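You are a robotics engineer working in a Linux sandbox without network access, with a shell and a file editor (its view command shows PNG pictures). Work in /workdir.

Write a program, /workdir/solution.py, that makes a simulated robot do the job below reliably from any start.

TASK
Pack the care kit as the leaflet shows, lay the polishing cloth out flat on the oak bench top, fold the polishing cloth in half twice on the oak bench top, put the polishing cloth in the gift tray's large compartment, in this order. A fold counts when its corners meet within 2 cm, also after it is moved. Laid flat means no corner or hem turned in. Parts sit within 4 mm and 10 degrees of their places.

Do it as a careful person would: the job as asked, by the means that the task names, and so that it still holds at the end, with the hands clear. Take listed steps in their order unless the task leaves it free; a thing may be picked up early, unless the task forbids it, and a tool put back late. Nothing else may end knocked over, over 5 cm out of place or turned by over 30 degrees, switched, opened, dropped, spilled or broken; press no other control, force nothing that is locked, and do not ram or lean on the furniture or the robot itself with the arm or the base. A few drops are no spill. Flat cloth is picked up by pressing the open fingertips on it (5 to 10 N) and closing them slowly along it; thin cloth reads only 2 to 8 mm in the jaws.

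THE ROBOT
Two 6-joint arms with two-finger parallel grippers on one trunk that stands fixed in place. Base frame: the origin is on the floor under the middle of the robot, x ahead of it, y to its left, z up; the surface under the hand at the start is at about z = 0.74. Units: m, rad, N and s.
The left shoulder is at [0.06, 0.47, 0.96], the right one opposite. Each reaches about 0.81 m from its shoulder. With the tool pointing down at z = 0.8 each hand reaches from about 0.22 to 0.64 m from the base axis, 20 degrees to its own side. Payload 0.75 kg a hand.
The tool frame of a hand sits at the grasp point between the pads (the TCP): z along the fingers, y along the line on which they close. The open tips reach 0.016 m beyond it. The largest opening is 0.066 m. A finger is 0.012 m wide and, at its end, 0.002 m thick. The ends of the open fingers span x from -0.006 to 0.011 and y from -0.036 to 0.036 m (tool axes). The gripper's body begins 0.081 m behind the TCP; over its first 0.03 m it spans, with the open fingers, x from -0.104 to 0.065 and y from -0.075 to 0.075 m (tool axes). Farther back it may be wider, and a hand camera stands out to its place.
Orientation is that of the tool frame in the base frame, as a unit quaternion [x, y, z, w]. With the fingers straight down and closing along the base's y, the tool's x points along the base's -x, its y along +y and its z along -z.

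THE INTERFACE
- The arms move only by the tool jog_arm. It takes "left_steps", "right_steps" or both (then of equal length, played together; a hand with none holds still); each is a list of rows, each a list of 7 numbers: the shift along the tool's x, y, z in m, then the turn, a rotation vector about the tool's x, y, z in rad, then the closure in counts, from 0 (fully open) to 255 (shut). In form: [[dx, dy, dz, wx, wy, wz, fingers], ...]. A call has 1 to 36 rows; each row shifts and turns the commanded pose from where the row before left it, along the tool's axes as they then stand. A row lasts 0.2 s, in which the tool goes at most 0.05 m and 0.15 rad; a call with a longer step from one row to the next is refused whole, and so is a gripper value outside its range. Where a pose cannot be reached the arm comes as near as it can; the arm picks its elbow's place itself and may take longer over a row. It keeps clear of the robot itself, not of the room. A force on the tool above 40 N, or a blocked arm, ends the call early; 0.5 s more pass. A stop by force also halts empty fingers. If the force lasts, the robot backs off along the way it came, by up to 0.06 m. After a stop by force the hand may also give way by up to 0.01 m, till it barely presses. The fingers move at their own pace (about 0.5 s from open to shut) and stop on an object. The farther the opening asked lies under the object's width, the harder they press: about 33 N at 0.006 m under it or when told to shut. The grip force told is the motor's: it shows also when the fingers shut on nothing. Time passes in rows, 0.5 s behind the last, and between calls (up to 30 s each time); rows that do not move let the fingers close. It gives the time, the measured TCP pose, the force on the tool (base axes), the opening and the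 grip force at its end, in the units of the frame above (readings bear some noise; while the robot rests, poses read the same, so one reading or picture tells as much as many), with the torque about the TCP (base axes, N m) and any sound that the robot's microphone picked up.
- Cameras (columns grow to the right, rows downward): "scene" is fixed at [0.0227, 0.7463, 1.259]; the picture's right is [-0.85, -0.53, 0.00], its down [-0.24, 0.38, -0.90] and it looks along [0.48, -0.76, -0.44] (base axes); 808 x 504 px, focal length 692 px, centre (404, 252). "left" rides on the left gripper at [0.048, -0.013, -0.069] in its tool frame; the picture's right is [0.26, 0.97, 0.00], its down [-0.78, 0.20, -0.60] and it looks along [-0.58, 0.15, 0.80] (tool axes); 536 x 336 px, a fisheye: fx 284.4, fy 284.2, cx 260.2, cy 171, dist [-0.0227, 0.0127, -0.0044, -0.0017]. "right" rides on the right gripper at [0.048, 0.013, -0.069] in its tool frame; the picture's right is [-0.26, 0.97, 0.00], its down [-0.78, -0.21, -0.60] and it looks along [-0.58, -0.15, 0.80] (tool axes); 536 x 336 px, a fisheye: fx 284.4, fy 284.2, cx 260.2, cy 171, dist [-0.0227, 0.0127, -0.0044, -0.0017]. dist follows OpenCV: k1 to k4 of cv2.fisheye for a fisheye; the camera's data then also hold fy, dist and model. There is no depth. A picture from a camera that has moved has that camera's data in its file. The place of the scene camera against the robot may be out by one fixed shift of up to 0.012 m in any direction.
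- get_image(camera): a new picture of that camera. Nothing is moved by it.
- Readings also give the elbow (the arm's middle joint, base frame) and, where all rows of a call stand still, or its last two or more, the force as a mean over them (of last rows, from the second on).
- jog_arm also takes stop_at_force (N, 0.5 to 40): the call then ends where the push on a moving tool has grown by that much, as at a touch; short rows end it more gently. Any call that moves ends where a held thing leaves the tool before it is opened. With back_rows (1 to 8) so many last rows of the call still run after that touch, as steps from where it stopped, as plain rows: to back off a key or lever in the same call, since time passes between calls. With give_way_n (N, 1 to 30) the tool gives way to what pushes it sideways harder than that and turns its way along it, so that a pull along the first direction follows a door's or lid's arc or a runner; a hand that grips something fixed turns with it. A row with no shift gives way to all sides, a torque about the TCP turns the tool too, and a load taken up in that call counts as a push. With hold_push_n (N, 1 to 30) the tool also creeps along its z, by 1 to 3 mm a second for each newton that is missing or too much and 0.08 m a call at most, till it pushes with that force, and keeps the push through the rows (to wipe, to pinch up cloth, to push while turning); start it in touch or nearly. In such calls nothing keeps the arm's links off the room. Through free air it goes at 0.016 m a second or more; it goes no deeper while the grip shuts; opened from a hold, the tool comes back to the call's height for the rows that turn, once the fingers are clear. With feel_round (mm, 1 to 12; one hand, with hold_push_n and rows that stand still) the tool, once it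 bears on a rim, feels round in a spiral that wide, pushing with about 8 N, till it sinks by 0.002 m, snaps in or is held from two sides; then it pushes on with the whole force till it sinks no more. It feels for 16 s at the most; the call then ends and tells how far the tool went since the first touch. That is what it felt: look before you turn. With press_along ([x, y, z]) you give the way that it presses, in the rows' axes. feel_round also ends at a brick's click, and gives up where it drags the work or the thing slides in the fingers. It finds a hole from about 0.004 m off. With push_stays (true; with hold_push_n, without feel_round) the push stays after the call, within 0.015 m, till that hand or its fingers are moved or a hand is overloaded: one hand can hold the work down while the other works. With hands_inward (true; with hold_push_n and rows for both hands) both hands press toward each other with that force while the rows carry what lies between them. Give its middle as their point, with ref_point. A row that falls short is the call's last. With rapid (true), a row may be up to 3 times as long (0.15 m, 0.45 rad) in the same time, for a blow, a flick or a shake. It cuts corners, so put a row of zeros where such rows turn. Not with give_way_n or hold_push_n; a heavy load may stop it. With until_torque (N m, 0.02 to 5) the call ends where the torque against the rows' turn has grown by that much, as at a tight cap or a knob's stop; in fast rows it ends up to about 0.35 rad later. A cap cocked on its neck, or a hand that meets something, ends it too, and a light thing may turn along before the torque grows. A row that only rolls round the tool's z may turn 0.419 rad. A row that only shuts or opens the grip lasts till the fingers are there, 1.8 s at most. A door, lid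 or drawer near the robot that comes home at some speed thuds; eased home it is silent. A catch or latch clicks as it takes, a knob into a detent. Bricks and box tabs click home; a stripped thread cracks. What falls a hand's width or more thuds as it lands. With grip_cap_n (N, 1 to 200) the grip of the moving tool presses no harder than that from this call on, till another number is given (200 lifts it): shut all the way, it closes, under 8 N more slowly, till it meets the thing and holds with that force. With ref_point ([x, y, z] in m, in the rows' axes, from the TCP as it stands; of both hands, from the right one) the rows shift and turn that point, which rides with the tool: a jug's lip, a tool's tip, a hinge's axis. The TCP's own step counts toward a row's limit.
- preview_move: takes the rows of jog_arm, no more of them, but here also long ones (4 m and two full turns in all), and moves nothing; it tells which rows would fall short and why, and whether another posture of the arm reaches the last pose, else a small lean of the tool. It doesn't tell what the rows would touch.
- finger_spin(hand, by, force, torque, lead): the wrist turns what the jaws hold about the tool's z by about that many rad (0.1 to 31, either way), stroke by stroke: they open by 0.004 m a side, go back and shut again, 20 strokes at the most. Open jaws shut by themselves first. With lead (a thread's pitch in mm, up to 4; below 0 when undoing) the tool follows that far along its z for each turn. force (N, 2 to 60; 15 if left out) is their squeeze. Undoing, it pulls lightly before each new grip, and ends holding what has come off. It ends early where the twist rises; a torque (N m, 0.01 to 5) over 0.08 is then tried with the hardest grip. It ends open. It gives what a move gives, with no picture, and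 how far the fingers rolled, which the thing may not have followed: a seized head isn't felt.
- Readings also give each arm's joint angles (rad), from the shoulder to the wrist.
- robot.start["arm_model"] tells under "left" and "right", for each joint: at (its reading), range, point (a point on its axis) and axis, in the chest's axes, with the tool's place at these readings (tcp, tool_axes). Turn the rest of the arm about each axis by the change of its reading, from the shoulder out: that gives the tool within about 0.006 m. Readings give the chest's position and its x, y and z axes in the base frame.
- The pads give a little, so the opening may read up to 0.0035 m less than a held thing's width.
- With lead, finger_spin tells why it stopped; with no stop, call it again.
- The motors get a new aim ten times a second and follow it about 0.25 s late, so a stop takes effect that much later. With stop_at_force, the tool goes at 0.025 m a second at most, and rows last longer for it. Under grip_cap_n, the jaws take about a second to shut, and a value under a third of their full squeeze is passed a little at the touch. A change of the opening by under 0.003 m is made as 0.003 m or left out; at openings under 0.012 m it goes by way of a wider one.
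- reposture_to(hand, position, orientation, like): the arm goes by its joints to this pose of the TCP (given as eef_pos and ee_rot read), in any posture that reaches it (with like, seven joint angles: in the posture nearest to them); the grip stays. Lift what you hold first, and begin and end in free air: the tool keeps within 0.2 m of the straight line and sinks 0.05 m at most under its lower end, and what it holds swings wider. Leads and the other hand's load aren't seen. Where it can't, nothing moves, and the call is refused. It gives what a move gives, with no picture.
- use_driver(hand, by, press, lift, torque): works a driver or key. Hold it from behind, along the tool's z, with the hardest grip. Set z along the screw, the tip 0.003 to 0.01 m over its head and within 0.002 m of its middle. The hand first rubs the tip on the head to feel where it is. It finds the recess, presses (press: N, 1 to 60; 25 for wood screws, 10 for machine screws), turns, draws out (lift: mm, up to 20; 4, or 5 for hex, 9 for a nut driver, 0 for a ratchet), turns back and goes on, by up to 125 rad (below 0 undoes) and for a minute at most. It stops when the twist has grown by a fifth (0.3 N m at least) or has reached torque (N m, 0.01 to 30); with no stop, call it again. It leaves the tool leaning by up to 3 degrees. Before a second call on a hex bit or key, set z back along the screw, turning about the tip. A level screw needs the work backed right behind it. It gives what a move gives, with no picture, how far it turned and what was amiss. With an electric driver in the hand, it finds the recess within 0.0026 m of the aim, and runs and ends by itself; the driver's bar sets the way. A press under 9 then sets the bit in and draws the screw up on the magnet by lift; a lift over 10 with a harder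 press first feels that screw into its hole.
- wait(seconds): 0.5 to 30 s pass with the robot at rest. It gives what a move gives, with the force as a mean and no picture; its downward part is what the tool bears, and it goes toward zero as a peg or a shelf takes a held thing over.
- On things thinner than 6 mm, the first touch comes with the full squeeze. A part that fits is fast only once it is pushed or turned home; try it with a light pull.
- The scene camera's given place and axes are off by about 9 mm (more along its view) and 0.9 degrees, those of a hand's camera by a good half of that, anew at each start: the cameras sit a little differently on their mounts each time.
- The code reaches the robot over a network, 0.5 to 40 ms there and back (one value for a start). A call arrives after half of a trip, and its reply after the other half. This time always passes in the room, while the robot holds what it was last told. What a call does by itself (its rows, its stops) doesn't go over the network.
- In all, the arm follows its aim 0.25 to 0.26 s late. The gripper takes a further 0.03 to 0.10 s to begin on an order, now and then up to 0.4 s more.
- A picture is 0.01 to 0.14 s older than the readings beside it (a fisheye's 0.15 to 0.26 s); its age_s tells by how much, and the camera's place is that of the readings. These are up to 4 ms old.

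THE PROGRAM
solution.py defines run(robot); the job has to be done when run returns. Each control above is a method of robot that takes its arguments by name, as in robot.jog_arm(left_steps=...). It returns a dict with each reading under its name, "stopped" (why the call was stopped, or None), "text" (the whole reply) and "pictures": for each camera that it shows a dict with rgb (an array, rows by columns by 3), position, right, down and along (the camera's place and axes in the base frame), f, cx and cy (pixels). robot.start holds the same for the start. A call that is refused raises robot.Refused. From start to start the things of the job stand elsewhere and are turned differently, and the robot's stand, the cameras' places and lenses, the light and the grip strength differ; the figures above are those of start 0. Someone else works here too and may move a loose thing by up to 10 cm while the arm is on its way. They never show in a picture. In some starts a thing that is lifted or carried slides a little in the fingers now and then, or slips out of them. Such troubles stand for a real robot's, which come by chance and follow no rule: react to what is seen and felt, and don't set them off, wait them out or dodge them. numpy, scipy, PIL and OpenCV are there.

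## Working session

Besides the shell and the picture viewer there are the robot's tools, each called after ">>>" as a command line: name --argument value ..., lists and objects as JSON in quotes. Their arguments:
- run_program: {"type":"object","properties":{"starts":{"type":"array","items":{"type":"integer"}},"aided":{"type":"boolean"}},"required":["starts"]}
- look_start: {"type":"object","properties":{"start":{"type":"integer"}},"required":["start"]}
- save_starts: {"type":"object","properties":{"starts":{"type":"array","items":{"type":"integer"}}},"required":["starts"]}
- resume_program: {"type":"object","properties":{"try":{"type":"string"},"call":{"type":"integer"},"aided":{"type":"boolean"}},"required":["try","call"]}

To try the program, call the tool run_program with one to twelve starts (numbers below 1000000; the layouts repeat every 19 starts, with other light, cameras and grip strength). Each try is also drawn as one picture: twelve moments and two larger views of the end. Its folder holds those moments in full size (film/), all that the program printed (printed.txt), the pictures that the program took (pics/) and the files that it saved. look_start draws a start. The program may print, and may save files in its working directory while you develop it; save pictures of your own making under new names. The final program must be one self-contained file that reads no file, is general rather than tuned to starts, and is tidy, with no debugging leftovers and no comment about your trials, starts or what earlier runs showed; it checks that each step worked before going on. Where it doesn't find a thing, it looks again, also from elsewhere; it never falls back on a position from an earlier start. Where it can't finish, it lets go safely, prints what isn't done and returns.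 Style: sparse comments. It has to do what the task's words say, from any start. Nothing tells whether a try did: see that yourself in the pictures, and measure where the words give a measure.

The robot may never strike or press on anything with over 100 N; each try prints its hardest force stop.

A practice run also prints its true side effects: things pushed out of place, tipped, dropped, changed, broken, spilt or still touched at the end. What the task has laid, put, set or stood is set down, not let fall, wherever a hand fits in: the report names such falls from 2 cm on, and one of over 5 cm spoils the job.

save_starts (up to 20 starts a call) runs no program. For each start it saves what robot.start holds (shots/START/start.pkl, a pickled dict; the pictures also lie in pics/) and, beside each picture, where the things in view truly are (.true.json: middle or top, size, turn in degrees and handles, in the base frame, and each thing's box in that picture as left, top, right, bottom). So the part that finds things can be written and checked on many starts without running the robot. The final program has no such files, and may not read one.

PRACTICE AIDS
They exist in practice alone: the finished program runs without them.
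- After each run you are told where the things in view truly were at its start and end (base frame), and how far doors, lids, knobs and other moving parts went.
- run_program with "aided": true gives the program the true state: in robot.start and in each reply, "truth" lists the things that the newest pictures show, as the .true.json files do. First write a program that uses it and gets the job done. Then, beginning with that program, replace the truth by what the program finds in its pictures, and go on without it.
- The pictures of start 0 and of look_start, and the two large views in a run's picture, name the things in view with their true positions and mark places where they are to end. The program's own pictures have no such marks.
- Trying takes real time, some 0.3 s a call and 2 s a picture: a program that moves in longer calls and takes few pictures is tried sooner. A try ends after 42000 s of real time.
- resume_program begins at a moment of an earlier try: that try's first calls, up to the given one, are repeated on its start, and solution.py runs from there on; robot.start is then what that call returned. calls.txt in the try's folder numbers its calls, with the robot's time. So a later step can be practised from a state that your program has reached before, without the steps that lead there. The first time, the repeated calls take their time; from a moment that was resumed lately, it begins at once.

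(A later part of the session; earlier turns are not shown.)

```bash
cd /workdir; wc -l src/*.py; cat src/l_folder.py
```

```text
   157 src/a_geom.py
   198 src/b_view.py
   168 src/c_arm.py
   157 src/d_rig.py
   202 src/e_tray.py
    90 src/f_survey.py
    94 src/g_bench.py
   179 src/h_parts.py
   340 src/i_packer.py
   181 src/k_outline.py
   448 src/l_folder.py
   203 src/m_folds.py
    55 src/n_job.py
  2472 total


class Hands:
    """The ways in which the hands take hold of cloth."""

    def __init__(self, rig):
        self.rig = rig

    def stances(self, arm, places, yaws, opening, give=0.0, floor=0.0, twist=0.0):
        """Orientations, the best first, with which both fingertips can stand on the bench at the places."""
        options = [(0.5 * k + 1.5 * abs(turn) + abs(lean), yaw + turn, lean) for k, yaw in enumerate(yaws)
                   for turn in np.arange(-give, give + 0.01, 0.2) for lean in np.arange(-0.6, 0.91, 0.1)]
        for _, yaw, lean in sorted(options):
            R = downward(yaw, lean)
            poses = [tip_pose(place, floor + height, R @ rz(-k * twist)) for k, place in enumerate(places)
                     for height in (0.0, 0.03, 0.065)]
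            joints = [arm.solve(*pose, 0.008) for pose in poses]
            if all(q is not None and q[4] > 0.12 for q in joints) and all(
                    self.rig.hand_gap(pose, opening, touch=("bench",)) > 0.007 for pose in poses):
                yield R

    def stance(self, *args, **options):
        for found in self.stances(*args, **options):
            return found
        raise Trouble("the hand has no room at the cloth")

    def side_by_side(self, holds, opening, give):
        """Brings both hands over their places, as upright and as near to their yaws as leaves room between them."""
        def options(arm):
            place, yaw = holds[arm]
            return [(norm(rotvec(downward(yaw).T @ R) * (1, 1, 2)) ** 2, R, [arm.solve(*tip_pose(place, h, R)) for h in (0, 0.065)])
                    for R in self.stances(arm, [place], [yaw], opening, give)]
        first, second = holds
        for a, b in sorted(itertools.product(options(first), options(second)), key=lambda pair: pair[0][0] + pair[1][0]):
            if all(self.rig.apart(first, p, q) > 0.016 for p, q in itertools.product(a[2], b[2])):
                facing = {first: a[1], second: b[1]}
                self.rig.park(second)
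                for arm, R in facing.items():
                    self.hover(arm, holds[arm][0], R, 0.05, alone=False)
                return facing
        raise Trouble("the hands have no room side by side")

    def hover(self, arm, place, R, opening=OPEN, floor=0.0, alone=True):
        self.rig.go(arm, arm.solve(*tip_pose(place, floor + 0.065, R)), opening, alone=alone, still=1)

    def touch(self, arm, place, R, opening, floor=0.0):
        self.rig.move({arm: [tip_pose(place, floor + h, R) for h in (0.05, 0.016)]}, 0.08, opening=opening, trust=1)
        self.rig.move({arm: [tip_pose(place, floor + 0.003, R)]}, 0.04, trust=0)

    def recheck(self, arm, outline):
        if not outline.refresh(self.rig.look(arm)):
            raise Trouble("the cloth has moved")

    @staticmethod
    def rows(arm, steps):
        rows = [arm.row(q, opening) for pose, opening in steps for q in [arm.solve(*pose)] if q is not None]
        if not rows:
            raise Trouble("a pose is out of reach")
        return rows

    def press(self, arm, steps, force):
        """Runs steps of pose and opening while the fingertips bear on the bench."""
        self.rig.push(arm, self.rows(arm, steps), force)

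    def gather(self, arm, drift=0 * UP, force=5):
        """Shuts the fingers along the bench, the one toward `drift` staying put."""
        (p, R), opening = arm.aim(), arm.opening
        widths = [opening] * 2 + list(np.linspace(opening, 0, 2 + round(opening / 0.0055))) + [0, 0]
        self.press(arm, [((p + drift * (opening - width) / 2, R), width) for width in widths], force)
        arm.opening = 0.0

    def pinch(self, arm, drift=0 * UP, force=5):
        """Gathers cloth between the fingers and tries the hold with a short lift."""
        self.gather(arm, drift, force)
        with contextlib.suppress(Stopped):
            self.lift(arm, rise=0.018, still=2)
            return self.holds(arm)
        return False

    @staticmethod
    def holds(arm):
        return arm.opening == 0 and 0.0009 < arm.width < 0.025

    def let_go(self, *arms, opening=0.04, rise=0.07):
        self.rig.grip(arms, opening, 3)
        self.lift(*arms, rise=rise)

    def lift(self, *arms, rise=0.07, **options):
        poses = {arm: (arm.aim()[0] + rise * UP, arm.aim()[1]) for arm in arms}
        self.rig.move({arm: [(p, arm.leaning(p, R, 0.004))] for arm, (p, R) in poses.items()}, 0.12, **options)

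    @staticmethod
    def over(arm, place, height, R):
        return tip_pose(place, height, arm.leaning(at(place, BENCH_Z + TIP + height), R))

    def smooth(self, arm, corner, way):
        """Brushes out over a corner that stands up or is turned in, and presses it down."""
        start, end = corner - 0.06 * way, corner - 0.014 * way
        R = self.stance(arm, [start, end], [bearing(way) + k * math.pi / 2 for k in (0, 2, 1, 3)], 0.012, 0.4)
        self.hover(arm, start, R, 0.012)
        self.rig.move({arm: [tip_pose(start, 0.018, R)]}, 0.08, trust=1)
        self.rig.move({arm: [tip_pose(start + t * (end - start), h, R) for t, h in ((0.1, 0.007), (1, 0.005))]}, 0.05, trust=0)
        self.press(arm, [(tip_pose(end, 0.002, R), 0.012)] * 4, 2)
        self.lift(arm)

    def drag(self, arm, start, end, twist=0.0):
        """Slides the cloth with the fingertips pressed on it."""
        yaw = bearing(start - arm.chain.shoulder) - twist / 2
        R = self.stance(arm, [start, end], [yaw, yaw + math.pi / 2, yaw - math.pi / 2], 0.012, 0.4, twist=twist)
        self.hover(arm, start, R, 0.012)
        self.touch(arm, start, R, 0.012)
        shares = np.r_[0, np.linspace(0, 1, int(norm(end - start) / 0.012) + 3), 1]
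        self.press(arm, [(tip_pose(start + t * (end - start), 0.003, R @ rz(-t * twist)), 0.012) for t in shares], 2)
        self.lift(arm)


class Spreader(Hands):
    """Takes the cloth from its basket and lays it out flat beside the tray."""
    AHEAD, PATIENCE = heading(0), 1200

    def __init__(self, rig, tray, bench, basket, side):
        super().__init__(rig)
        self.tray, self.basket, self.side, self.out = tray, basket, side, heading(side * math.pi / 2)
        self.main = rig.left if side > 0 else rig.right
        self.helper, self.wall, self.front = rig.other(self.main), side * bench.sides[side], bench.front
        self.origin = (max(bench.front, 0.24) + 0.008) * self.AHEAD + (tray.footprint() @ self.out[:2]).max() * self.out
        self.home = self.last_seen = self.spot(0.148, 0.172)
        self.tail, self.deadline = -self.AHEAD, rig.clock + self.PATIENCE

    def spot(self, ahead, aside):
        """A place, measured from where the tray's side meets the bench's front edge."""
        return self.origin + ahead * self.AHEAD + aside * self.out

    def views(self, place, distance=0.4, ways=((0.0, 0.1),)):
        """Pictures of a place, slanted in those of the given ways that the arm can manage."""
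        arm, ray, views = self.main, unit([-0.42, 0.05 * self.side, 0.9]), []
        for toward, slant in ways:
            with contextlib.suppress(Trouble):
                q = viewpoint(self.rig, arm, at(place, BENCH_Z), distance, toward, slant, 0.4 * (toward - self.side), ray)
                self.rig.go(arm, q, OPEN, still=1)
                views.append(self.rig.look(arm))
        return views or sweep(self.rig, 0.32)

    def floor(self, place):
        """The height of what the cloth lies on at a place."""
        return (Tray.FLOOR - BENCH_Z) * (self.tray.compartment_gap(place) > 0)

    def see(self, distance=0.4):
        self.rig.park(self.helper)
        ways, z = ((1.3, 0.45), (0, -0.1), (-1.3, 0.45)), BENCH_Z + 0.002 + self.floor(self.last_seen)
        views = self.views(self.last_seen, distance, ways)
        outline = Outline(views, z)
        if outline.share < 0.04:
            outline = Outline(sweep(self.rig, 0.32), z)
            if outline.share >= 0.04:
                views = self.views(outline.centre, distance, ways)
                outline = Outline(views, z)
        for _ in range(3):
            if len(outline.hidden) > 10:
                views += self.views(outline.hidden[len(outline.hidden) // 2], distance)
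                outline = Outline(views, z)
        if outline.share < 0.04:
            raise Trouble("the cloth is nowhere to be seen")
        self.last_seen = outline.centre
        return outline

    def see_basket(self):
        near, facing = self.basket.place, self.basket.yaw
        basket = Basket.find(self.views(near, 0.4, ((1.0, 0.45), (-0.5, 0.2))), near, facing)
        if basket is None:
            views = sweep(self.rig, 0.38)
            for ahead, aside in itertools.product((0.2, 0.42), (0.2, 0.42)):
                basket = basket or Basket.find(views, self.spot(ahead, aside), facing)
        if basket is None:
            raise Trouble("the basket is nowhere to be seen")
        self.basket, self.rig.room["basket"] = basket, basket.solids()
        return basket

    def move_basket(self, goal):
        """Slides the basket by its near wall; turns it where there is room."""
        def hold(place, yaw):
            return self.over(arm, place - Basket.RIM.mean() * heading(yaw), 0.035, downward(yaw - self.side * math.pi / 2))
        arm = self.main
        for _ in range(5):
            basket = self.see_basket()
            if norm(basket.place - goal.place) < 0.015 and abs(basket.yaw - goal.yaw) < 0.12:
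                return
            p, R = hold(basket.place, basket.yaw)
            self.rig.go(arm, arm.solve(p - 0.06 * R[:, 2], R), 0.03)
            self.rig.move({arm: [(p, R)]}, 0.08)
            self.rig.grip([arm], 0.0, 4)
            if self.holds(arm):
                path = []
                for t in np.linspace(0, 1, 7)[1:]:
                    step = Basket(basket.place + t * (goal.place - basket.place), basket.yaw + t * (goal.yaw - basket.yaw))
                    excess = (step.footprint() @ self.out[:2]).max() + 0.012 - self.wall
                    path.append(hold(step.place - (t < 1) * max(0.0, excess) * self.out, step.yaw))
                with contextlib.suppress(Stopped):
                    self.rig.move({arm: path}, 0.08)
                yaw = bearing(-arm.pose()[1][:, 0]) + self.side * math.pi / 2
                self.basket = Basket(at(arm.tips(), 0) + Basket.RIM.mean() * heading(yaw), yaw)
                self.rig.room["basket"] = self.basket.solids()
            self.rig.grip([arm], 0.024, 3)
            self.lift(arm, rise=0.06)
        raise Trouble("the basket cannot be moved")

    def draw_out(self):
        """Pinches the cloth at the basket's wall and draws it over that wall, so that two corners trail behind."""
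        arm, leave = self.main, -self.out
        self.move_basket(Basket(self.spot(0.19, 0.49), 0.0))
        middle, R = self.basket.place - 0.02 * self.AHEAD, downward(bearing(leave), 0.4)
        # The hand backs off as it comes down, or it would stub the corner that hangs below it.
        path = ((0.06, 0.13, 0.4), (0.135, 0.14, 0.4), (0.24, 0.11, 0.5), (0.405, 0.1, 0.65), (0.405, 0.08, 0.65),
                (0.385, 0.06, 0.65), (0.36, 0.035, 0.6))
        for depth in (0.06, 0.05, 0.04):
            self.hover(arm, middle + depth * leave, R, 0.04, 0.03)
            self.touch(arm, middle + depth * leave, R, 0.04, 0.007)
            if self.pinch(arm):
                self.last_seen, self.tail = middle + 0.3 * leave, -2 * leave
                self.rig.move({arm: [self.over(arm, middle + far * leave, height, downward(bearing(leave), lean))
                                     for far, height, lean in path]}, 0.1)
                self.let_go(arm, rise=0.09)
                return self.see_basket()
            self.let_go(arm)
        raise Trouble("the cloth cannot be pinched in the basket")

    def turn(self, outline, to, by):
        """Slides and turns the cloth under the open fingertips."""
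        arm, yaw = self.main, bearing(outline.centre - self.main.chain.shoulder) - by / 2
        self.hover(arm, outline.centre, downward(yaw))
        self.touch(arm, outline.centre, downward(yaw), OPEN)
        count = int(max(abs(by) / 0.09, norm(to - outline.centre) / 0.012)) + 3
        self.press(arm, [(tip_pose(outline.centre + t * (to - outline.centre), 0.003, downward(yaw + t * by)), OPEN)
                         for t in np.r_[0, np.linspace(0, 1, count), 1]], 3)
        self.lift(arm)
        self.last_seen, self.tail = to, rz(0.8 * by) @ self.tail

    def take_middle(self, place):
        """Pinches the cloth with both fingers on it, at a place or as near to it as there is room."""
        arm, yaw, floor = self.main, -self.side * math.pi / 2, self.floor(place)
        for step, way in itertools.product((0.0, 0.015, 0.03), np.arange(4) * math.pi / 2):
            for R in self.stances(arm, [place + step * heading(way)], [yaw, 0.0], 0.04, 0.8, floor):
                self.hover(arm, place + step * heading(way), R, 0.04, 0.03)
                self.touch(arm, place + step * heading(way), R, 0.04, floor + 0.002)
                if self.pinch(arm):
                    return
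                raise Trouble("the cloth cannot be pinched")
        raise Trouble("the hand has no room at the cloth")

    def make_way(self, poses):
        """Moves the helping hand, with its hold on the cloth, as little as leaves the other one room for some poses."""
        arm, rig, joints = self.helper, self.rig, [self.main.solve(*pose) for pose in poses]

        def clear(q):
            return min(rig.apart(arm, q, other) for other in joints) > 0.02 and norm(arm.pose(q)[0] - poses[0][0]) > 0.11
        if clear(arm.goal):
            return
        options = itertools.product(np.arange(0, 0.15, 0.02), (0.03, 0.05, 0.07, 0.1), (0.4, 0.7, 1.0))
        for aside, height, lean in sorted(options, key=lambda o: math.hypot(o[0], o[1]) + 0.02 * o[2]):
            R = rot(np.cross(self.out, UP) * lean) @ arm.upright()
            path = [(arm.aim()[0] + 0.025 * UP, arm.aim()[1]), self.over(arm, arm.tips() - aside * self.out, height, R)]
            track = arm.track([(p, arm.leaning(p, R, 0.004)) for p, R in path], pieces=6)
            if track and clear(track[-1]) and all(q[4] > 0.1 and rig.arm_gap(arm, q) > 0.015 for q in track[5:]):
                return rig.follow({arm: track}, 0.1)
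        raise Trouble("the hands have no room side by side")

    def take_hem(self, arm, outline, place, inward, yaw, least=0.022, alone=True):
        """Pinches a hem with one finger on the cloth and one beside it; `place()` finds the spot in the outline."""
        def middle():
            return outline.hem(place(), -inward) + (bite - 0.007) / 2 * inward
        for bite in least + np.array([0, 0.002, 0.003, 0.005, 0.009, 0.014]):
            opening, aim = bite + 0.007, middle()
            R = rot(np.cross(inward, UP) * 0.03) @ self.stance(arm, [aim], [yaw], opening, 0.2)
            if not alone:
                self.make_way([tip_pose(aim, height, R) for height in (0.0, 0.03, 0.065)])
            self.hover(arm, aim, R, 0.05, alone=alone)
            if not outline.refresh(self.rig.look(arm)) and alone:
                raise Trouble("the cloth has moved")
            if norm(middle() - aim) < 0.025:
                self.touch(arm, middle(), R, opening)
                if self.pinch(arm, inward):
                    return
                self.let_go(arm, opening=0.02, rise=0.03)
        raise Trouble("the cloth's hem cannot be pinched")

    def trail(self):
        """Lets the cloth hang from one hand and draws it out along the bench, away from the robot."""
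        arm, start, end = self.main, self.spot(0.04, 0.12), self.spot(0.34, 0.22)
        here, R = arm.tips(), downward(bearing(end - start) - self.side * math.pi / 2)
        self.rig.move({arm: [self.over(arm, here, 0.2, arm.aim()[1]), self.over(arm, here, 0.42, arm.upright())]}, 0.18)
        self.rig.follow({arm: [arm.solve(*self.over(arm, start, 0.4, R))]}, 0.15, still=3)
        self.rig.move({arm: [self.over(arm, start + (end - start) * share, height, R)
                             for share, height in ((0, 0.28), (0.75, 0.06), (1, 0.035), (1, 0.012))]}, 0.15)
        self.let_go(arm)
        self.last_seen, self.tail = end + 0.14 * unit(start - end), unit(start - end)

    def lay(self, width):
        """Lets the cloth hang between both hands and draws it onto the bench toward the robot."""
        a, b = (at(arm.tips(), 0) for arm in (self.helper, self.main))
        reach = max(x for x in np.arange(0, 0.33, 0.005) if norm(self.spot(x, 0.07) - at(self.helper.chain.shoulder, 0)) < 0.745)
        far, near = self.spot(reach, 0.07 + width / 2), self.spot(max(-0.025, reach - 0.3), 0.09 + width / 2)
        turn, up, down = wrap(bearing(self.out) - bearing(b - a)), {}, {}
        for arm, sign in ((self.helper, -1), (self.main, 1)):
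            def pose(place, height, share=1.0, lean=0.0):
                spin = np.clip(turn, arm.goal[5] - 2.4, arm.goal[5] + 2.4)
                R = rot(np.cross(UP, sign * unit(b - a)) * 0.2) @ arm.upright()
                return self.over(arm, place, height, ry(lean) @ rz(share * spin) @ blend(arm.aim()[1], R, min(1.0, 2 * share)))
            up[arm] = []
            for t in np.linspace(0, 1, 6):
                half = sign * (t * width + (1 - t) * max(norm(b - a), 0.16)) / 2 * heading(bearing(b - a) + t * turn)
                middle = a + unit(b - a) * max(norm(b - a), 0.16) / 2
                up[arm].append(pose((1 - t) * middle + t * (far - 0.1 * self.AHEAD) + half, min(0.32, 0.1 + 0.7 * t), t))
            up[arm].append(pose(far + half, 0.3))
            down[arm] = [pose(far + (near - far) * share + half, height, 1, 0.2 * lean) for share, height, lean in
                         ((0, 0.255, 0), (0.36, 0.15, 0), (0.72, 0.05, 0.7), (1, 0.03, 1), (1, 0.01, 1))]
        self.rig.move(up, 0.15, still=3)
        self.rig.move(down, 0.15)
        self.let_go(*down, opening=0.03)
        self.last_seen, self.tail = near + 0.12 * self.AHEAD, -self.AHEAD
        outline = self.see()
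        self.tow(outline, outline.centre + (self.spot(0.36, 0) - outline.extreme(self.AHEAD)) @ self.AHEAD * self.AHEAD, -outline.yaw())

    def tow(self, outline, to, by=0.0):
        """Slides the cloth's middle to a place, pulling where the cloth swings round by about the angle wanted."""
        way, length = unit(to - outline.centre), norm(to - outline.centre)
        arms = outline.inside(0.035) - outline.centre
        arms = arms[arms @ way > 0.45 * (arms @ way).max()]
        radii, before = np.linalg.norm(arms, axis=1), np.arctan2(np.cross(way, arms)[:, 2], arms @ way)
        turns = 2 * np.arctan(np.tan(before / 2) * np.exp(-length * radii / (radii ** 2 + 0.013 * outline.share))) - before
        best = np.argmin(np.abs(turns - by) - 1.5 * arms @ way)
        self.drag(self.main, outline.centre + arms[best], to + rz(turns[best]) @ arms[best], turns[best])
        self.last_seen, self.tail = to, rz(turns[best]) @ self.tail

    def clear_place(self, outline, to, by=0.0):
        """The nearest place for the cloth's middle that keeps it on the bench and off the tray when turned."""
        points = to + np.vstack([(outline.points - outline.centre) @ rz(t * by).T for t in (0.5, 0.75, 1)]) - self.origin
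        return to + max(0.0, 0.002 - (points @ self.AHEAD).min()) * self.AHEAD + max(0.0, 0.02 - (points @ self.out).min()) * self.out

    def unroll(self, outline):
        """Draws the cloth away from where it falls short, which rolls out what is tucked under it."""
        ahead, aside = outline.shortfall()[1] @ np.column_stack([self.AHEAD, self.out])
        legs = [self.spot(0.185 - 0.04 * np.sign(ahead), 0.41), self.home + 0.005 * self.AHEAD]
        if aside > 0:
            legs = [self.spot(0.185 + 0.03 * np.sign(ahead), 0.41), self.spot(0.195 - 0.03 * np.sign(ahead), 0.19)]
        self.tow(outline, legs[0], -outline.yaw())
        outline = self.see()
        self.tow(outline, self.clear_place(outline, legs[1], -outline.yaw()), -outline.yaw())

    def grips(self, outline):
        """The two corners, the helping hand's first, that most likely end one hem; None if there are no such."""
        def chance(pair):
            return pair[0].chance(self.tail) * pair[1].chance(self.tail) * (1 + outline.is_hem(*pair))
        pair = max((p for p in itertools.combinations(outline.corners, 2)
                    if 0.06 < norm(p[0].place - p[1].place) < 0.295 and chance(p) > 0.3), key=chance, default=None)
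        return pair[::-1] if pair and np.cross(pair[0].spoke, pair[1].spoke)[2] * self.side > 0 else pair

    def bring(self, outline, corner, by):
        """Turns the cloth by about an angle, and slides a corner of it toward where the helping hand reaches."""
        def goal(turn):
            return self.clear_place(outline, near - rz(turn) @ corner.spoke, turn)
        near, there = self.spot(0.05, 0.06), self.spot(0.19, 0.4 if (outline.centre - self.origin) @ self.out < 0.3 else 0.19)
        if outline.share > 0.62 and abs(by) > 0.35:
            self.tow(outline, self.clear_place(outline, there, np.clip(by, -0.7, 0.7)), by)
        else:
            turn = min(by + np.linspace(-0.35, 0.35, 15), key=lambda t: norm(goal(t) + rz(t) @ corner.spoke - near) + 0.03 * abs(t - by))
            self.turn(outline, goal(turn), 1.1 * turn)

    def open_out(self, outline):
        """Hangs the cloth from the best hold that its outline offers, and lays it down again."""
        for k in range(8):
            pair = self.grips(outline)
            if pair is None:
                break
            first, second = pair
            self.tail = 2 * unit(first.spoke + second.spoke)
            ahead, aside = (first.place - self.origin) @ np.column_stack([self.AHEAD, self.out])
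            by = wrap(bearing(self.out + 0.25 * self.AHEAD) - bearing(second.place - first.place))
            if 0.005 < ahead < 0.11 + 0.01 * k and 0.015 < aside < 0.085 + 0.01 * k and abs(by) < 0.45:
                return self.lay(self.take_pair(outline, first, second))
            self.bring(outline, first, by)
            outline = self.see()
        place, inward = outline.straight_edge(sorted(outline.corners, key=lambda c: -c.chance(self.tail))[:2])
        self.take_hem(self.main, outline, lambda: place, inward, wrap(2 * bearing(inward) + math.pi) / 2, least=0.031)
        return self.trail()

    def take_pair(self, outline, first, second):
        """Takes a hem at both its corners; gives how far apart the hands may go."""
        width = np.clip(norm(second.place - first.place) + 0.015, 0.23, 0.268) if outline.is_hem(first, second) else 0.268
        for arm, corner, other in ((self.helper, first, second), (self.main, second, first)):
            toward, inset = unit(other.place - corner.place), 0.02 if corner.angle > 1.25 else 0.028
            along = unit(max(corner.legs, key=lambda leg: leg @ toward) + 0.4 * toward)
            inward = np.cross(along, UP) * np.sign(np.cross(along, UP) @ sum(corner.legs))
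            place = functools.partial(outline.beside, corner, inset * along)
            self.take_hem(arm, outline, place, inward, bearing(along), alone=arm is self.helper)
            width -= inset
        return width

    def spread(self):
        """Works the cloth until it lies flat, squarely in front of both hands."""
        parked, unrolled, smoothed, failures = Basket(self.spot(0.47, 0.45), 0.0), 0.0, 0, 0
        while self.rig.clock < self.deadline:
            outline = self.see()
            try:
                if outline.covers(self.basket.place) or outline.overlap(self.basket) > 0.5:
                    self.draw_out()
                elif failures % 3 == 2 or max(outline.overlap(self.basket), outline.overlap(self.tray)) > 0.02:
                    self.take_middle((outline.extreme(heading(failures)) + outline.centre) / 2)
                    self.trail()
                elif norm(self.basket.place - parked.place) > 0.05:
                    self.move_basket(parked)
                elif (outline.extreme(-self.AHEAD) - self.origin) @ self.AHEAD < -0.004:
                    self.tow(outline, self.clear_place(outline, self.home) + 0.015 * self.AHEAD)
                elif outline.share > 0.88 and outline.curled() and smoothed < 2 - outline.flat():
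                    smoothed += 1
                    for corner in outline.curled():
                        self.smooth(self.main, corner, unit(corner - outline.centre))
                elif outline.flat():
                    if norm(self.home - outline.centre - 0.12 * self.side * outline.yaw() * self.AHEAD) < 0.014 and abs(outline.yaw()) < 0.1:
                        return outline
                    if abs(outline.yaw()) > 0.3:
                        self.unroll(outline)
                    else:
                        (self.tow if norm(self.home - outline.centre) > 0.04 else self.turn)(outline, self.home, -outline.yaw())
                elif outline.share > max(0.65, unrolled + 0.02):
                    unrolled, smoothed = outline.share, min(smoothed, 1)
                    self.unroll(outline)
                else:
                    unrolled, smoothed = 0.0, 0
                    self.open_out(outline)
                failures = 0
            except Trouble:
                failures += 1
                self.recover()
        raise Trouble("the cloth does not lie flat")

    def recover(self):
        """Sets down whatever of the cloth the hands hold and raises them."""
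        for arm in (self.helper, self.main):
            with contextlib.suppress(Trouble):
                holders = [a for a in self.rig.arms if self.holds(a)]
                if holders == [arm] and arm.tips()[2] > BENCH_Z + 0.025:
                    self.rig.park(self.rig.other(arm))
                    self.trail() if arm is self.main else self.rig.move(
                        {arm: [self.over(arm, self.spot(0.13, 0.09), height, arm.upright())
                               for height in (max(0.06, arm.tips()[2] - BENCH_Z - 0.05), 0.012)]}, 0.12)
            with contextlib.suppress(Trouble):
                if arm.opening == 0 or arm.tips()[2] < BENCH_Z + 0.05:
                    self.let_go(arm, opening=0.03)
```

```bash
cd /workdir; cat src/m_folds.py; cat src/n_job.py
```

```text
class Folder(Spreader):
    """Folds the flat cloth twice and lays it in the tray."""
    TWIST, SPAN = 0.2, 0.04

    def axes(self, outline):
        ahead = heading(outline.yaw())
        return ahead, np.cross(UP, ahead) * self.side

    def shift(self, outline, to, tail, slack=0.012):
        """Slides the folded cloth to a place and squares it there, its loose side toward `tail`."""
        for _ in range(4):
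            by = round(wrap(bearing(tail) - bearing(self.tail) + outline.yaw()) / (math.pi / 2)) * math.pi / 2 - outline.yaw()
            if norm(to - outline.centre) < slack and abs(by) < 6.5 * slack:
                return outline
            self.turn(outline, to, by)
            outline = self.see(0.25)
        raise Trouble("the cloth does not slide to its place")

    def take_midline(self, outline):
        """Pinches both ends of the line that halves the cloth, a hand at each."""
        rig, helper, main, (ahead, out) = self.rig, self.helper, self.main, self.axes(outline)

        def place(arm):
            way = out if arm is main else -out
            return outline.hem((outline.corner(ahead, way) + outline.corner(-ahead, way)) / 2, way) - 0.02 * way
        facing = self.side_by_side({arm: (place(arm), bearing(out) + self.side * self.TWIST) for arm in (helper, main)}, self.SPAN, 0.2)
        for arm in facing:
            self.recheck(arm, outline)
        rig.move({arm: [tip_pose(place(arm), h, R) for h in (0.05, 0.016)] for arm, R in facing.items()}, 0.08, opening=self.SPAN, trust=1)
        rig.move({arm: [tip_pose(place(arm), 0.003, R)] for arm, R in facing.items()}, 0.04, trust=0)
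        self.press(main, [(main.aim(), self.SPAN)] * 4, 5)
        for arm in facing:
            self.gather(arm)
        self.lift(helper, main, rise=0.02, still=2)
        if not (self.holds(helper) and self.holds(main)):
            self.let_go(helper, main, opening=0.025)
            raise Trouble("the cloth cannot be pinched")

    def first_fold(self, outline):
        """Lets the cloth hang doubled from its middle line, and draws it onto the bench with the fold toward the tray."""
        self.take_midline(outline)
        holds = {arm: (at(arm.tips(), 0), arm.aim()[1]) for arm in self.rig.arms}
        middle, end = at(self.helper.tips() + self.main.tips(), 0) / 2, self.spot(0.155, 0.045)
        start = end + 0.18 * self.out

        def pose(arm, place, height, share, lean=0.0):
            (tips, R), turn = holds[arm], rz(-share * (self.side * math.pi / 2 + outline.yaw()))
            R = rot(np.cross(self.out, UP) * lean) @ turn @ blend(R, downward(bearing(-R[:, 0])), share)
            return self.over(arm, place + turn @ (tips - middle), height, R)
        up = [(middle, 0.15, 0)] + [(middle + t * (start - middle), 0.16, t) for t in (0.25, 0.5, 0.75, 1)]
        down = [(start + t * (end - start), height, 1, lean) for t, height, lean in
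                ((0, 0.134, 0), (0.2, 0.122, 0), (0.38, 0.106, 0.03), (0.6, 0.072, 0.1), (0.78, 0.04, 0.2), (0.91, 0.022, 0.3), (1, 0.014, 0.3))]
        for marks, still in (([(middle, 0.09, 0)], 2), (up, 5), (down, 0)):
            self.rig.move({arm: [pose(arm, *mark) for mark in marks] for arm in holds}, 0.1, still=still)
        self.let_go(*holds, opening=0.025)
        self.last_seen, self.tail = end + 0.07 * self.out, self.out

    def take_fold(self, arm, outline, place, inward):
        """Slips one finger under a folded edge and shuts the jaws."""
        def pose(depth, height, opening=0.04):
            return finger_pose(edge + depth * inward, self.floor(edge) + height, R, opening)
        R = downward(wrap(2 * bearing(inward) + math.pi) / 2, 0.6, bearing(inward))
        for bite in (0.008, 0.013, 0.018):
            self.hover(arm, outline.hem(place(), -inward), R, 0.04)
            self.recheck(arm, outline)
            edge = outline.hem(place(), -inward)
            if self.rig.hand_gap(pose(-0.014, 0.006), 0.04, ("bench",)) < 0:
                raise Trouble("the hand has no room at the cloth")
            self.rig.move({arm: [pose(-0.014, 0.04), pose(-0.014, 0.014)]}, 0.08, trust=1)
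            self.rig.move({arm: [pose(-0.014, 0.001)]}, 0.04, trust=0)
            steps = [(-0.014, 0.04), *np.linspace((-0.014, 0.04), (bite, 0.04), 5),
                     *np.linspace((bite, 0.04), (bite + 0.004, 0), 8)] + [(bite + 0.004, 0)] * 2
            self.press(arm, [(pose(depth, 0.001, width), width) for depth, width in steps], 3)
            if self.holds(arm):
                return
            self.let_go(arm, opening=0.02)
        raise Trouble("the cloth cannot be taken by its fold")

    def take_corners(self, outline, entry):
        """Runs a finger under the strip's raised end and along it to the free corners, and shuts the jaws on both."""
        rig, arm, (ahead, out) = self.rig, self.main, self.axes(outline)
        R = rot(np.cross(UP, out) * 0.45) @ downward(bearing(-out), 0.72, bearing(ahead))
        rig.go(arm, arm.solve(*finger_pose(outline.corner(-ahead, out), 0.05, R, 0.05)), 0.05, alone=False, still=1)
        outline.refresh(rig.look(arm))
        start, clamp = entry - 0.015 * ahead, outline.corner(-ahead, out) - 0.027 * out + 0.017 * ahead
        with contextlib.suppress(Stopped):
            rig.move({arm: [finger_pose(start, height, R, 0.05) for height in (0.025, 0.014)]}, 0.08, trust=1)
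            rig.move({arm: [finger_pose(p, 0.007, R, 0.05) for p in (start, entry + 0.018 * ahead, clamp)]}, 0.04, still=1)
            rig.play({arm: self.rows(arm, [(finger_pose(clamp, 0.007, R, w), w) for w in np.r_[np.linspace(0.05, 0, 10), 0, 0]])})
        if not (self.holds(arm) and self.holds(self.helper)):
            rig.grip([arm], max(arm.opening, 0.02), 3)
            rig.move({arm: [(arm.aim()[0] - 0.05 * R[:, 2], R)]}, 0.05)

    def take_end(self, outline):
        """Takes the strip's near end, with one hand at the fold and one at the free corners."""
        rig, helper, (ahead, out) = self.rig, self.helper, self.axes(outline)
        rig.park(self.main)
        self.take_fold(helper, outline, lambda: outline.corner(-ahead, -out) + 0.014 * ahead, out)
        hold, first, R = at(helper.tips(), 0), helper.aim()[1], downward(bearing(ahead), 0.9, bearing(out))
        rig.move({helper: [self.over(helper, hold + 0.005 * out, 0.044, R)]}, 0.08, still=1, trust=1)
        for _ in range(3):
            if helper.tips()[2] < BENCH_Z + 0.048:
                rig.move({helper: [self.over(helper, hold + 0.009 * out, 0.055, R)]}, 0.08, still=1, trust=0.8)
        for _ in range(3):
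            if self.holds(helper) and not self.holds(self.main):
                self.take_corners(outline, outline.hem(hold + 0.042 * out, -ahead))
        if not (self.holds(helper) and self.holds(self.main)):
            rig.move({helper: [self.over(helper, hold, 0.012, first)]}, 0.08)
            self.let_go(helper, opening=0.02)
            raise Trouble("the strip's end cannot be taken")

    def second_fold(self, outline):
        """Turns the strip's near end over onto its far one, which the lift draws into the reach of both hands."""
        outline = self.shift(outline, self.spot(0.475 - self.origin[0], 0.146), self.out)
        rig, helper, main, before, (ahead, out) = self.rig, self.helper, self.main, copy.copy(outline), self.axes(outline)
        corner, hem = before.corner(ahead, out), unit(before.corner(ahead, -out) - before.corner(ahead, out))
        self.take_end(outline)
        goals = {helper: corner + (0.032 + min(0.093, norm(main.tips() - helper.tips()))) * hem, main: corner + 0.032 * hem}

        def facing(arm, share):
            def curve(*values):
                return np.interp(share, (0.1, 0.3, 0.5, 1), values)
            if arm is main:
                R = downward(bearing(-out), curve(0.7, 0.3, 0, -0.7), bearing(ahead))
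                return rot(np.cross(UP, out) * curve(0.2, 0.15, 0.3, 0.3)) @ R
            R = downward(0, curve(0.9, 0.75, 0.55, 0.55), bearing(self.out))
            return rz(-0.3 * self.side * share) @ R @ rz(self.side * min(1.9, 2.5 * share))

        def raised(arm, far, height, share):
            top = goals[arm] + (max(self.front + 0.062, 0.29) - goals[arm][0]) * ahead
            return self.over(arm, arm.tips() + far * (top - arm.tips()), height, facing(arm, share))

        def swung(arm, turn, miss=0):
            radius = 0.12 - 0.015 * math.sin(turn)
            place = moved(goals[arm] + (radius * math.cos(turn) - 0.14) * ahead) + miss
            return self.over(arm, place, 0.013 + radius * math.sin(turn), facing(arm, 1 - turn / math.pi))
        rig.move({arm: [raised(arm, *mark) for mark in ((0.2, 0.053, 0.1), (0.7, 0.12, 0.3), (1, 0.175, 0.5))] for arm in goals}, 0.1, still=2)
        for turns in ((1.5, 1.0), (0.65, 0.35)):
            moved = before.slide([rig.look(arm) for arm in goals], ahead, 0.07, 0.23)
            rig.move({arm: [swung(arm, turn) for turn in turns] for arm in goals}, 0.1, still=2)
        miss = cloth_tip(rig.look(main), moved(corner), unit(moved(corner) - moved(corner - ahead - out))) - moved(corner)
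        rig.move({arm: [swung(arm, turn, miss) for turn in (0.2, 0.0)] for arm in goals}, 0.06, still=1)
        rig.play({arm: self.rows(arm, [((p + (arm is main) * R[:, 1] * np.sign(R[2, 1]) * w / 2, R), w) for w in (0.009, 0.018)])
                  for arm in goals for p, R in [arm.aim()]}, trust=0)
        rig.move({arm: [(p + far * (1 if arm is main else 0.3) * ahead + rise * UP, R)
                        for far, rise in ((0.015, 0.004), (0.032, 0.012), (0.036, 0.06))]
                  for arm in goals for p, R in [arm.aim()]}, 0.05)
        self.last_seen, self.tail = moved(before.centre + 0.07 * ahead), unit(ahead + out)

    def stow(self, outline):
        """Turns the packet's last fold toward the tray, and draws it by that fold into the large compartment."""
        find_tray(self.rig, self.tray, self.main)
        if not self.floor(outline.centre - 0.04 * self.out):
            outline = self.shift(outline, self.spot(0.125, 0.235), self.out - self.AHEAD, 0.04)
        arm, (ahead, out) = self.helper if self.floor(outline.centre - 0.04 * self.out) else self.main, self.axes(outline)
        self.take_fold(arm, outline, lambda: outline.centre - 0.07 * out - 0.005 * ahead, out)
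        middle, inward = at(self.tray.world([-0.04, 0, 0]), 0), -rz(self.tray.yaw) @ self.out
        start, first, last = at(arm.tips(), 0), arm.aim()[1], downward(self.tray.yaw + 0.1 * self.side)
        self.last_seen = middle = middle + (start - outline.centre) @ ahead * heading(self.tray.yaw)
        marks = [(start + 0.02 * inward, 0.04, 0.2)] + [
            (middle + far * inward, height, share) for far, height, share in ((-0.14, 0.065, 0.6), (-0.06, 0.065, 1), (0.028, 0.05, 1))
            if far > (start - middle) @ inward + 0.02] + [(middle + 0.055 * inward, 0.016, 1)]
        self.rig.move({arm: [self.over(arm, place, height, blend(first, last, t)) for place, height, t in marks]}, 0.1, trust=1)
        self.let_go(arm, opening=0.03, rise=0.09)

    def pat(self, outline):
        """Pats down the loose corners of the packet in the tray."""
        arm, (ahead, out) = self.main, self.axes(outline)
        corner, way = outline.corner(-ahead, out), unit(out - ahead)
        R = self.stance(arm, [corner - 0.016 * way], [bearing(way) + k * math.pi for k in (1, 0)], 0.006, 0.4, 0.014)
        self.hover(arm, corner - 0.026 * way, R, 0.006)
        self.rig.move({arm: [tip_pose(corner - 0.026 * way, 0.04, R)]}, 0.08, trust=1, still=1)
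        self.rig.move({arm: [tip_pose(corner - inset * way, h, R) for inset, h in ((0.018, 0.022), (0.016, 0.008))]}, 0.04, trust=0, still=10)
        self.lift(arm)

    def finish(self):
        """Looks at the cloth after each step and does what its shape calls for; an uneven fold is opened out again."""
        attempts, patted, self.last_seen = 0, False, self.see_basket().place
        for _ in range(16):
            try:
                outline, slack = attempts and self.see(0.25), 0.002 * (attempts - 1)
                if outline and outline.folded(2, slack + 0.012) and self.floor(outline.centre):
                    if self.tray.compartment_gap(outline.points) < -0.01:
                        self.stow(outline)
                    elif patted:
                        return
                    else:
                        patted = True
                        self.pat(outline)
                elif outline and outline.folded(2, slack):
                    self.stow(outline)
                elif outline and outline.folded(1, slack):
                    self.second_fold(outline)
                else:
                    attempts, patted = attempts + 1, False
                    self.first_fold(self.spread())
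            except Trouble:
                self.recover()
                if self.rig.clock > self.deadline:
                    raise
        raise Trouble("the cloth's folds do not come out even")


class Job:
    """The steps of the task."""

    def __init__(self, rig):
        self.rig, self.folder = rig, None
        self.tray, views = survey(rig)
        self.bench = Bench(views, self.tray)
        rig.room.update(self.bench.solids)
        self.basket = self.find_basket(views)
        rig.room["basket"] = self.basket.solids()
        self.side = 1 if self.basket.place[1] > self.tray.place[1] else -1
        self.packer = Packer(rig, self.tray, self.bench, rig.right if self.side > 0 else rig.left)
        self.packer.review(views)

    def find_basket(self, views):
        for ahead in (0.38, 0.32, 0.35):
            cloth = Outline(views[-12:], BENCH_Z + 0.02)
            basket = Basket.find(views, cloth.centre) if cloth.share >= 0.04 else None
            if basket:
                return basket
            views = sweep(self.rig, ahead)
        raise Trouble("the basket with the cloth was not found")

    def fold(self):
        self.folder = Folder(self.rig, self.tray, self.bench, self.basket, self.side)
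        self.folder.finish()

    def tidy(self):
        self.folder.move_basket(self.basket)

    def clear_hands(self):
            self.packer.free_hand()
            if self.folder:
                self.folder.recover()
        for arm in self.rig.arms:
            with contextlib.suppress(Trouble):
                self.rig.park(arm)


def run(robot):
    try:
        job = Job(Rig(robot))
    except Exception as error:
        print("Nothing is done:", error)
        return
    for name, step in (("packing the care kit", job.packer.pack), ("folding the cloth and putting it in the tray", job.fold),
                       ("putting the basket back", job.tidy), ("the last check of the care kit", job.packer.pack)):
        try:
            step()
        except Exception as error:
            print(f"Not done: {name} ({error})")
        job.clear_hands()
```

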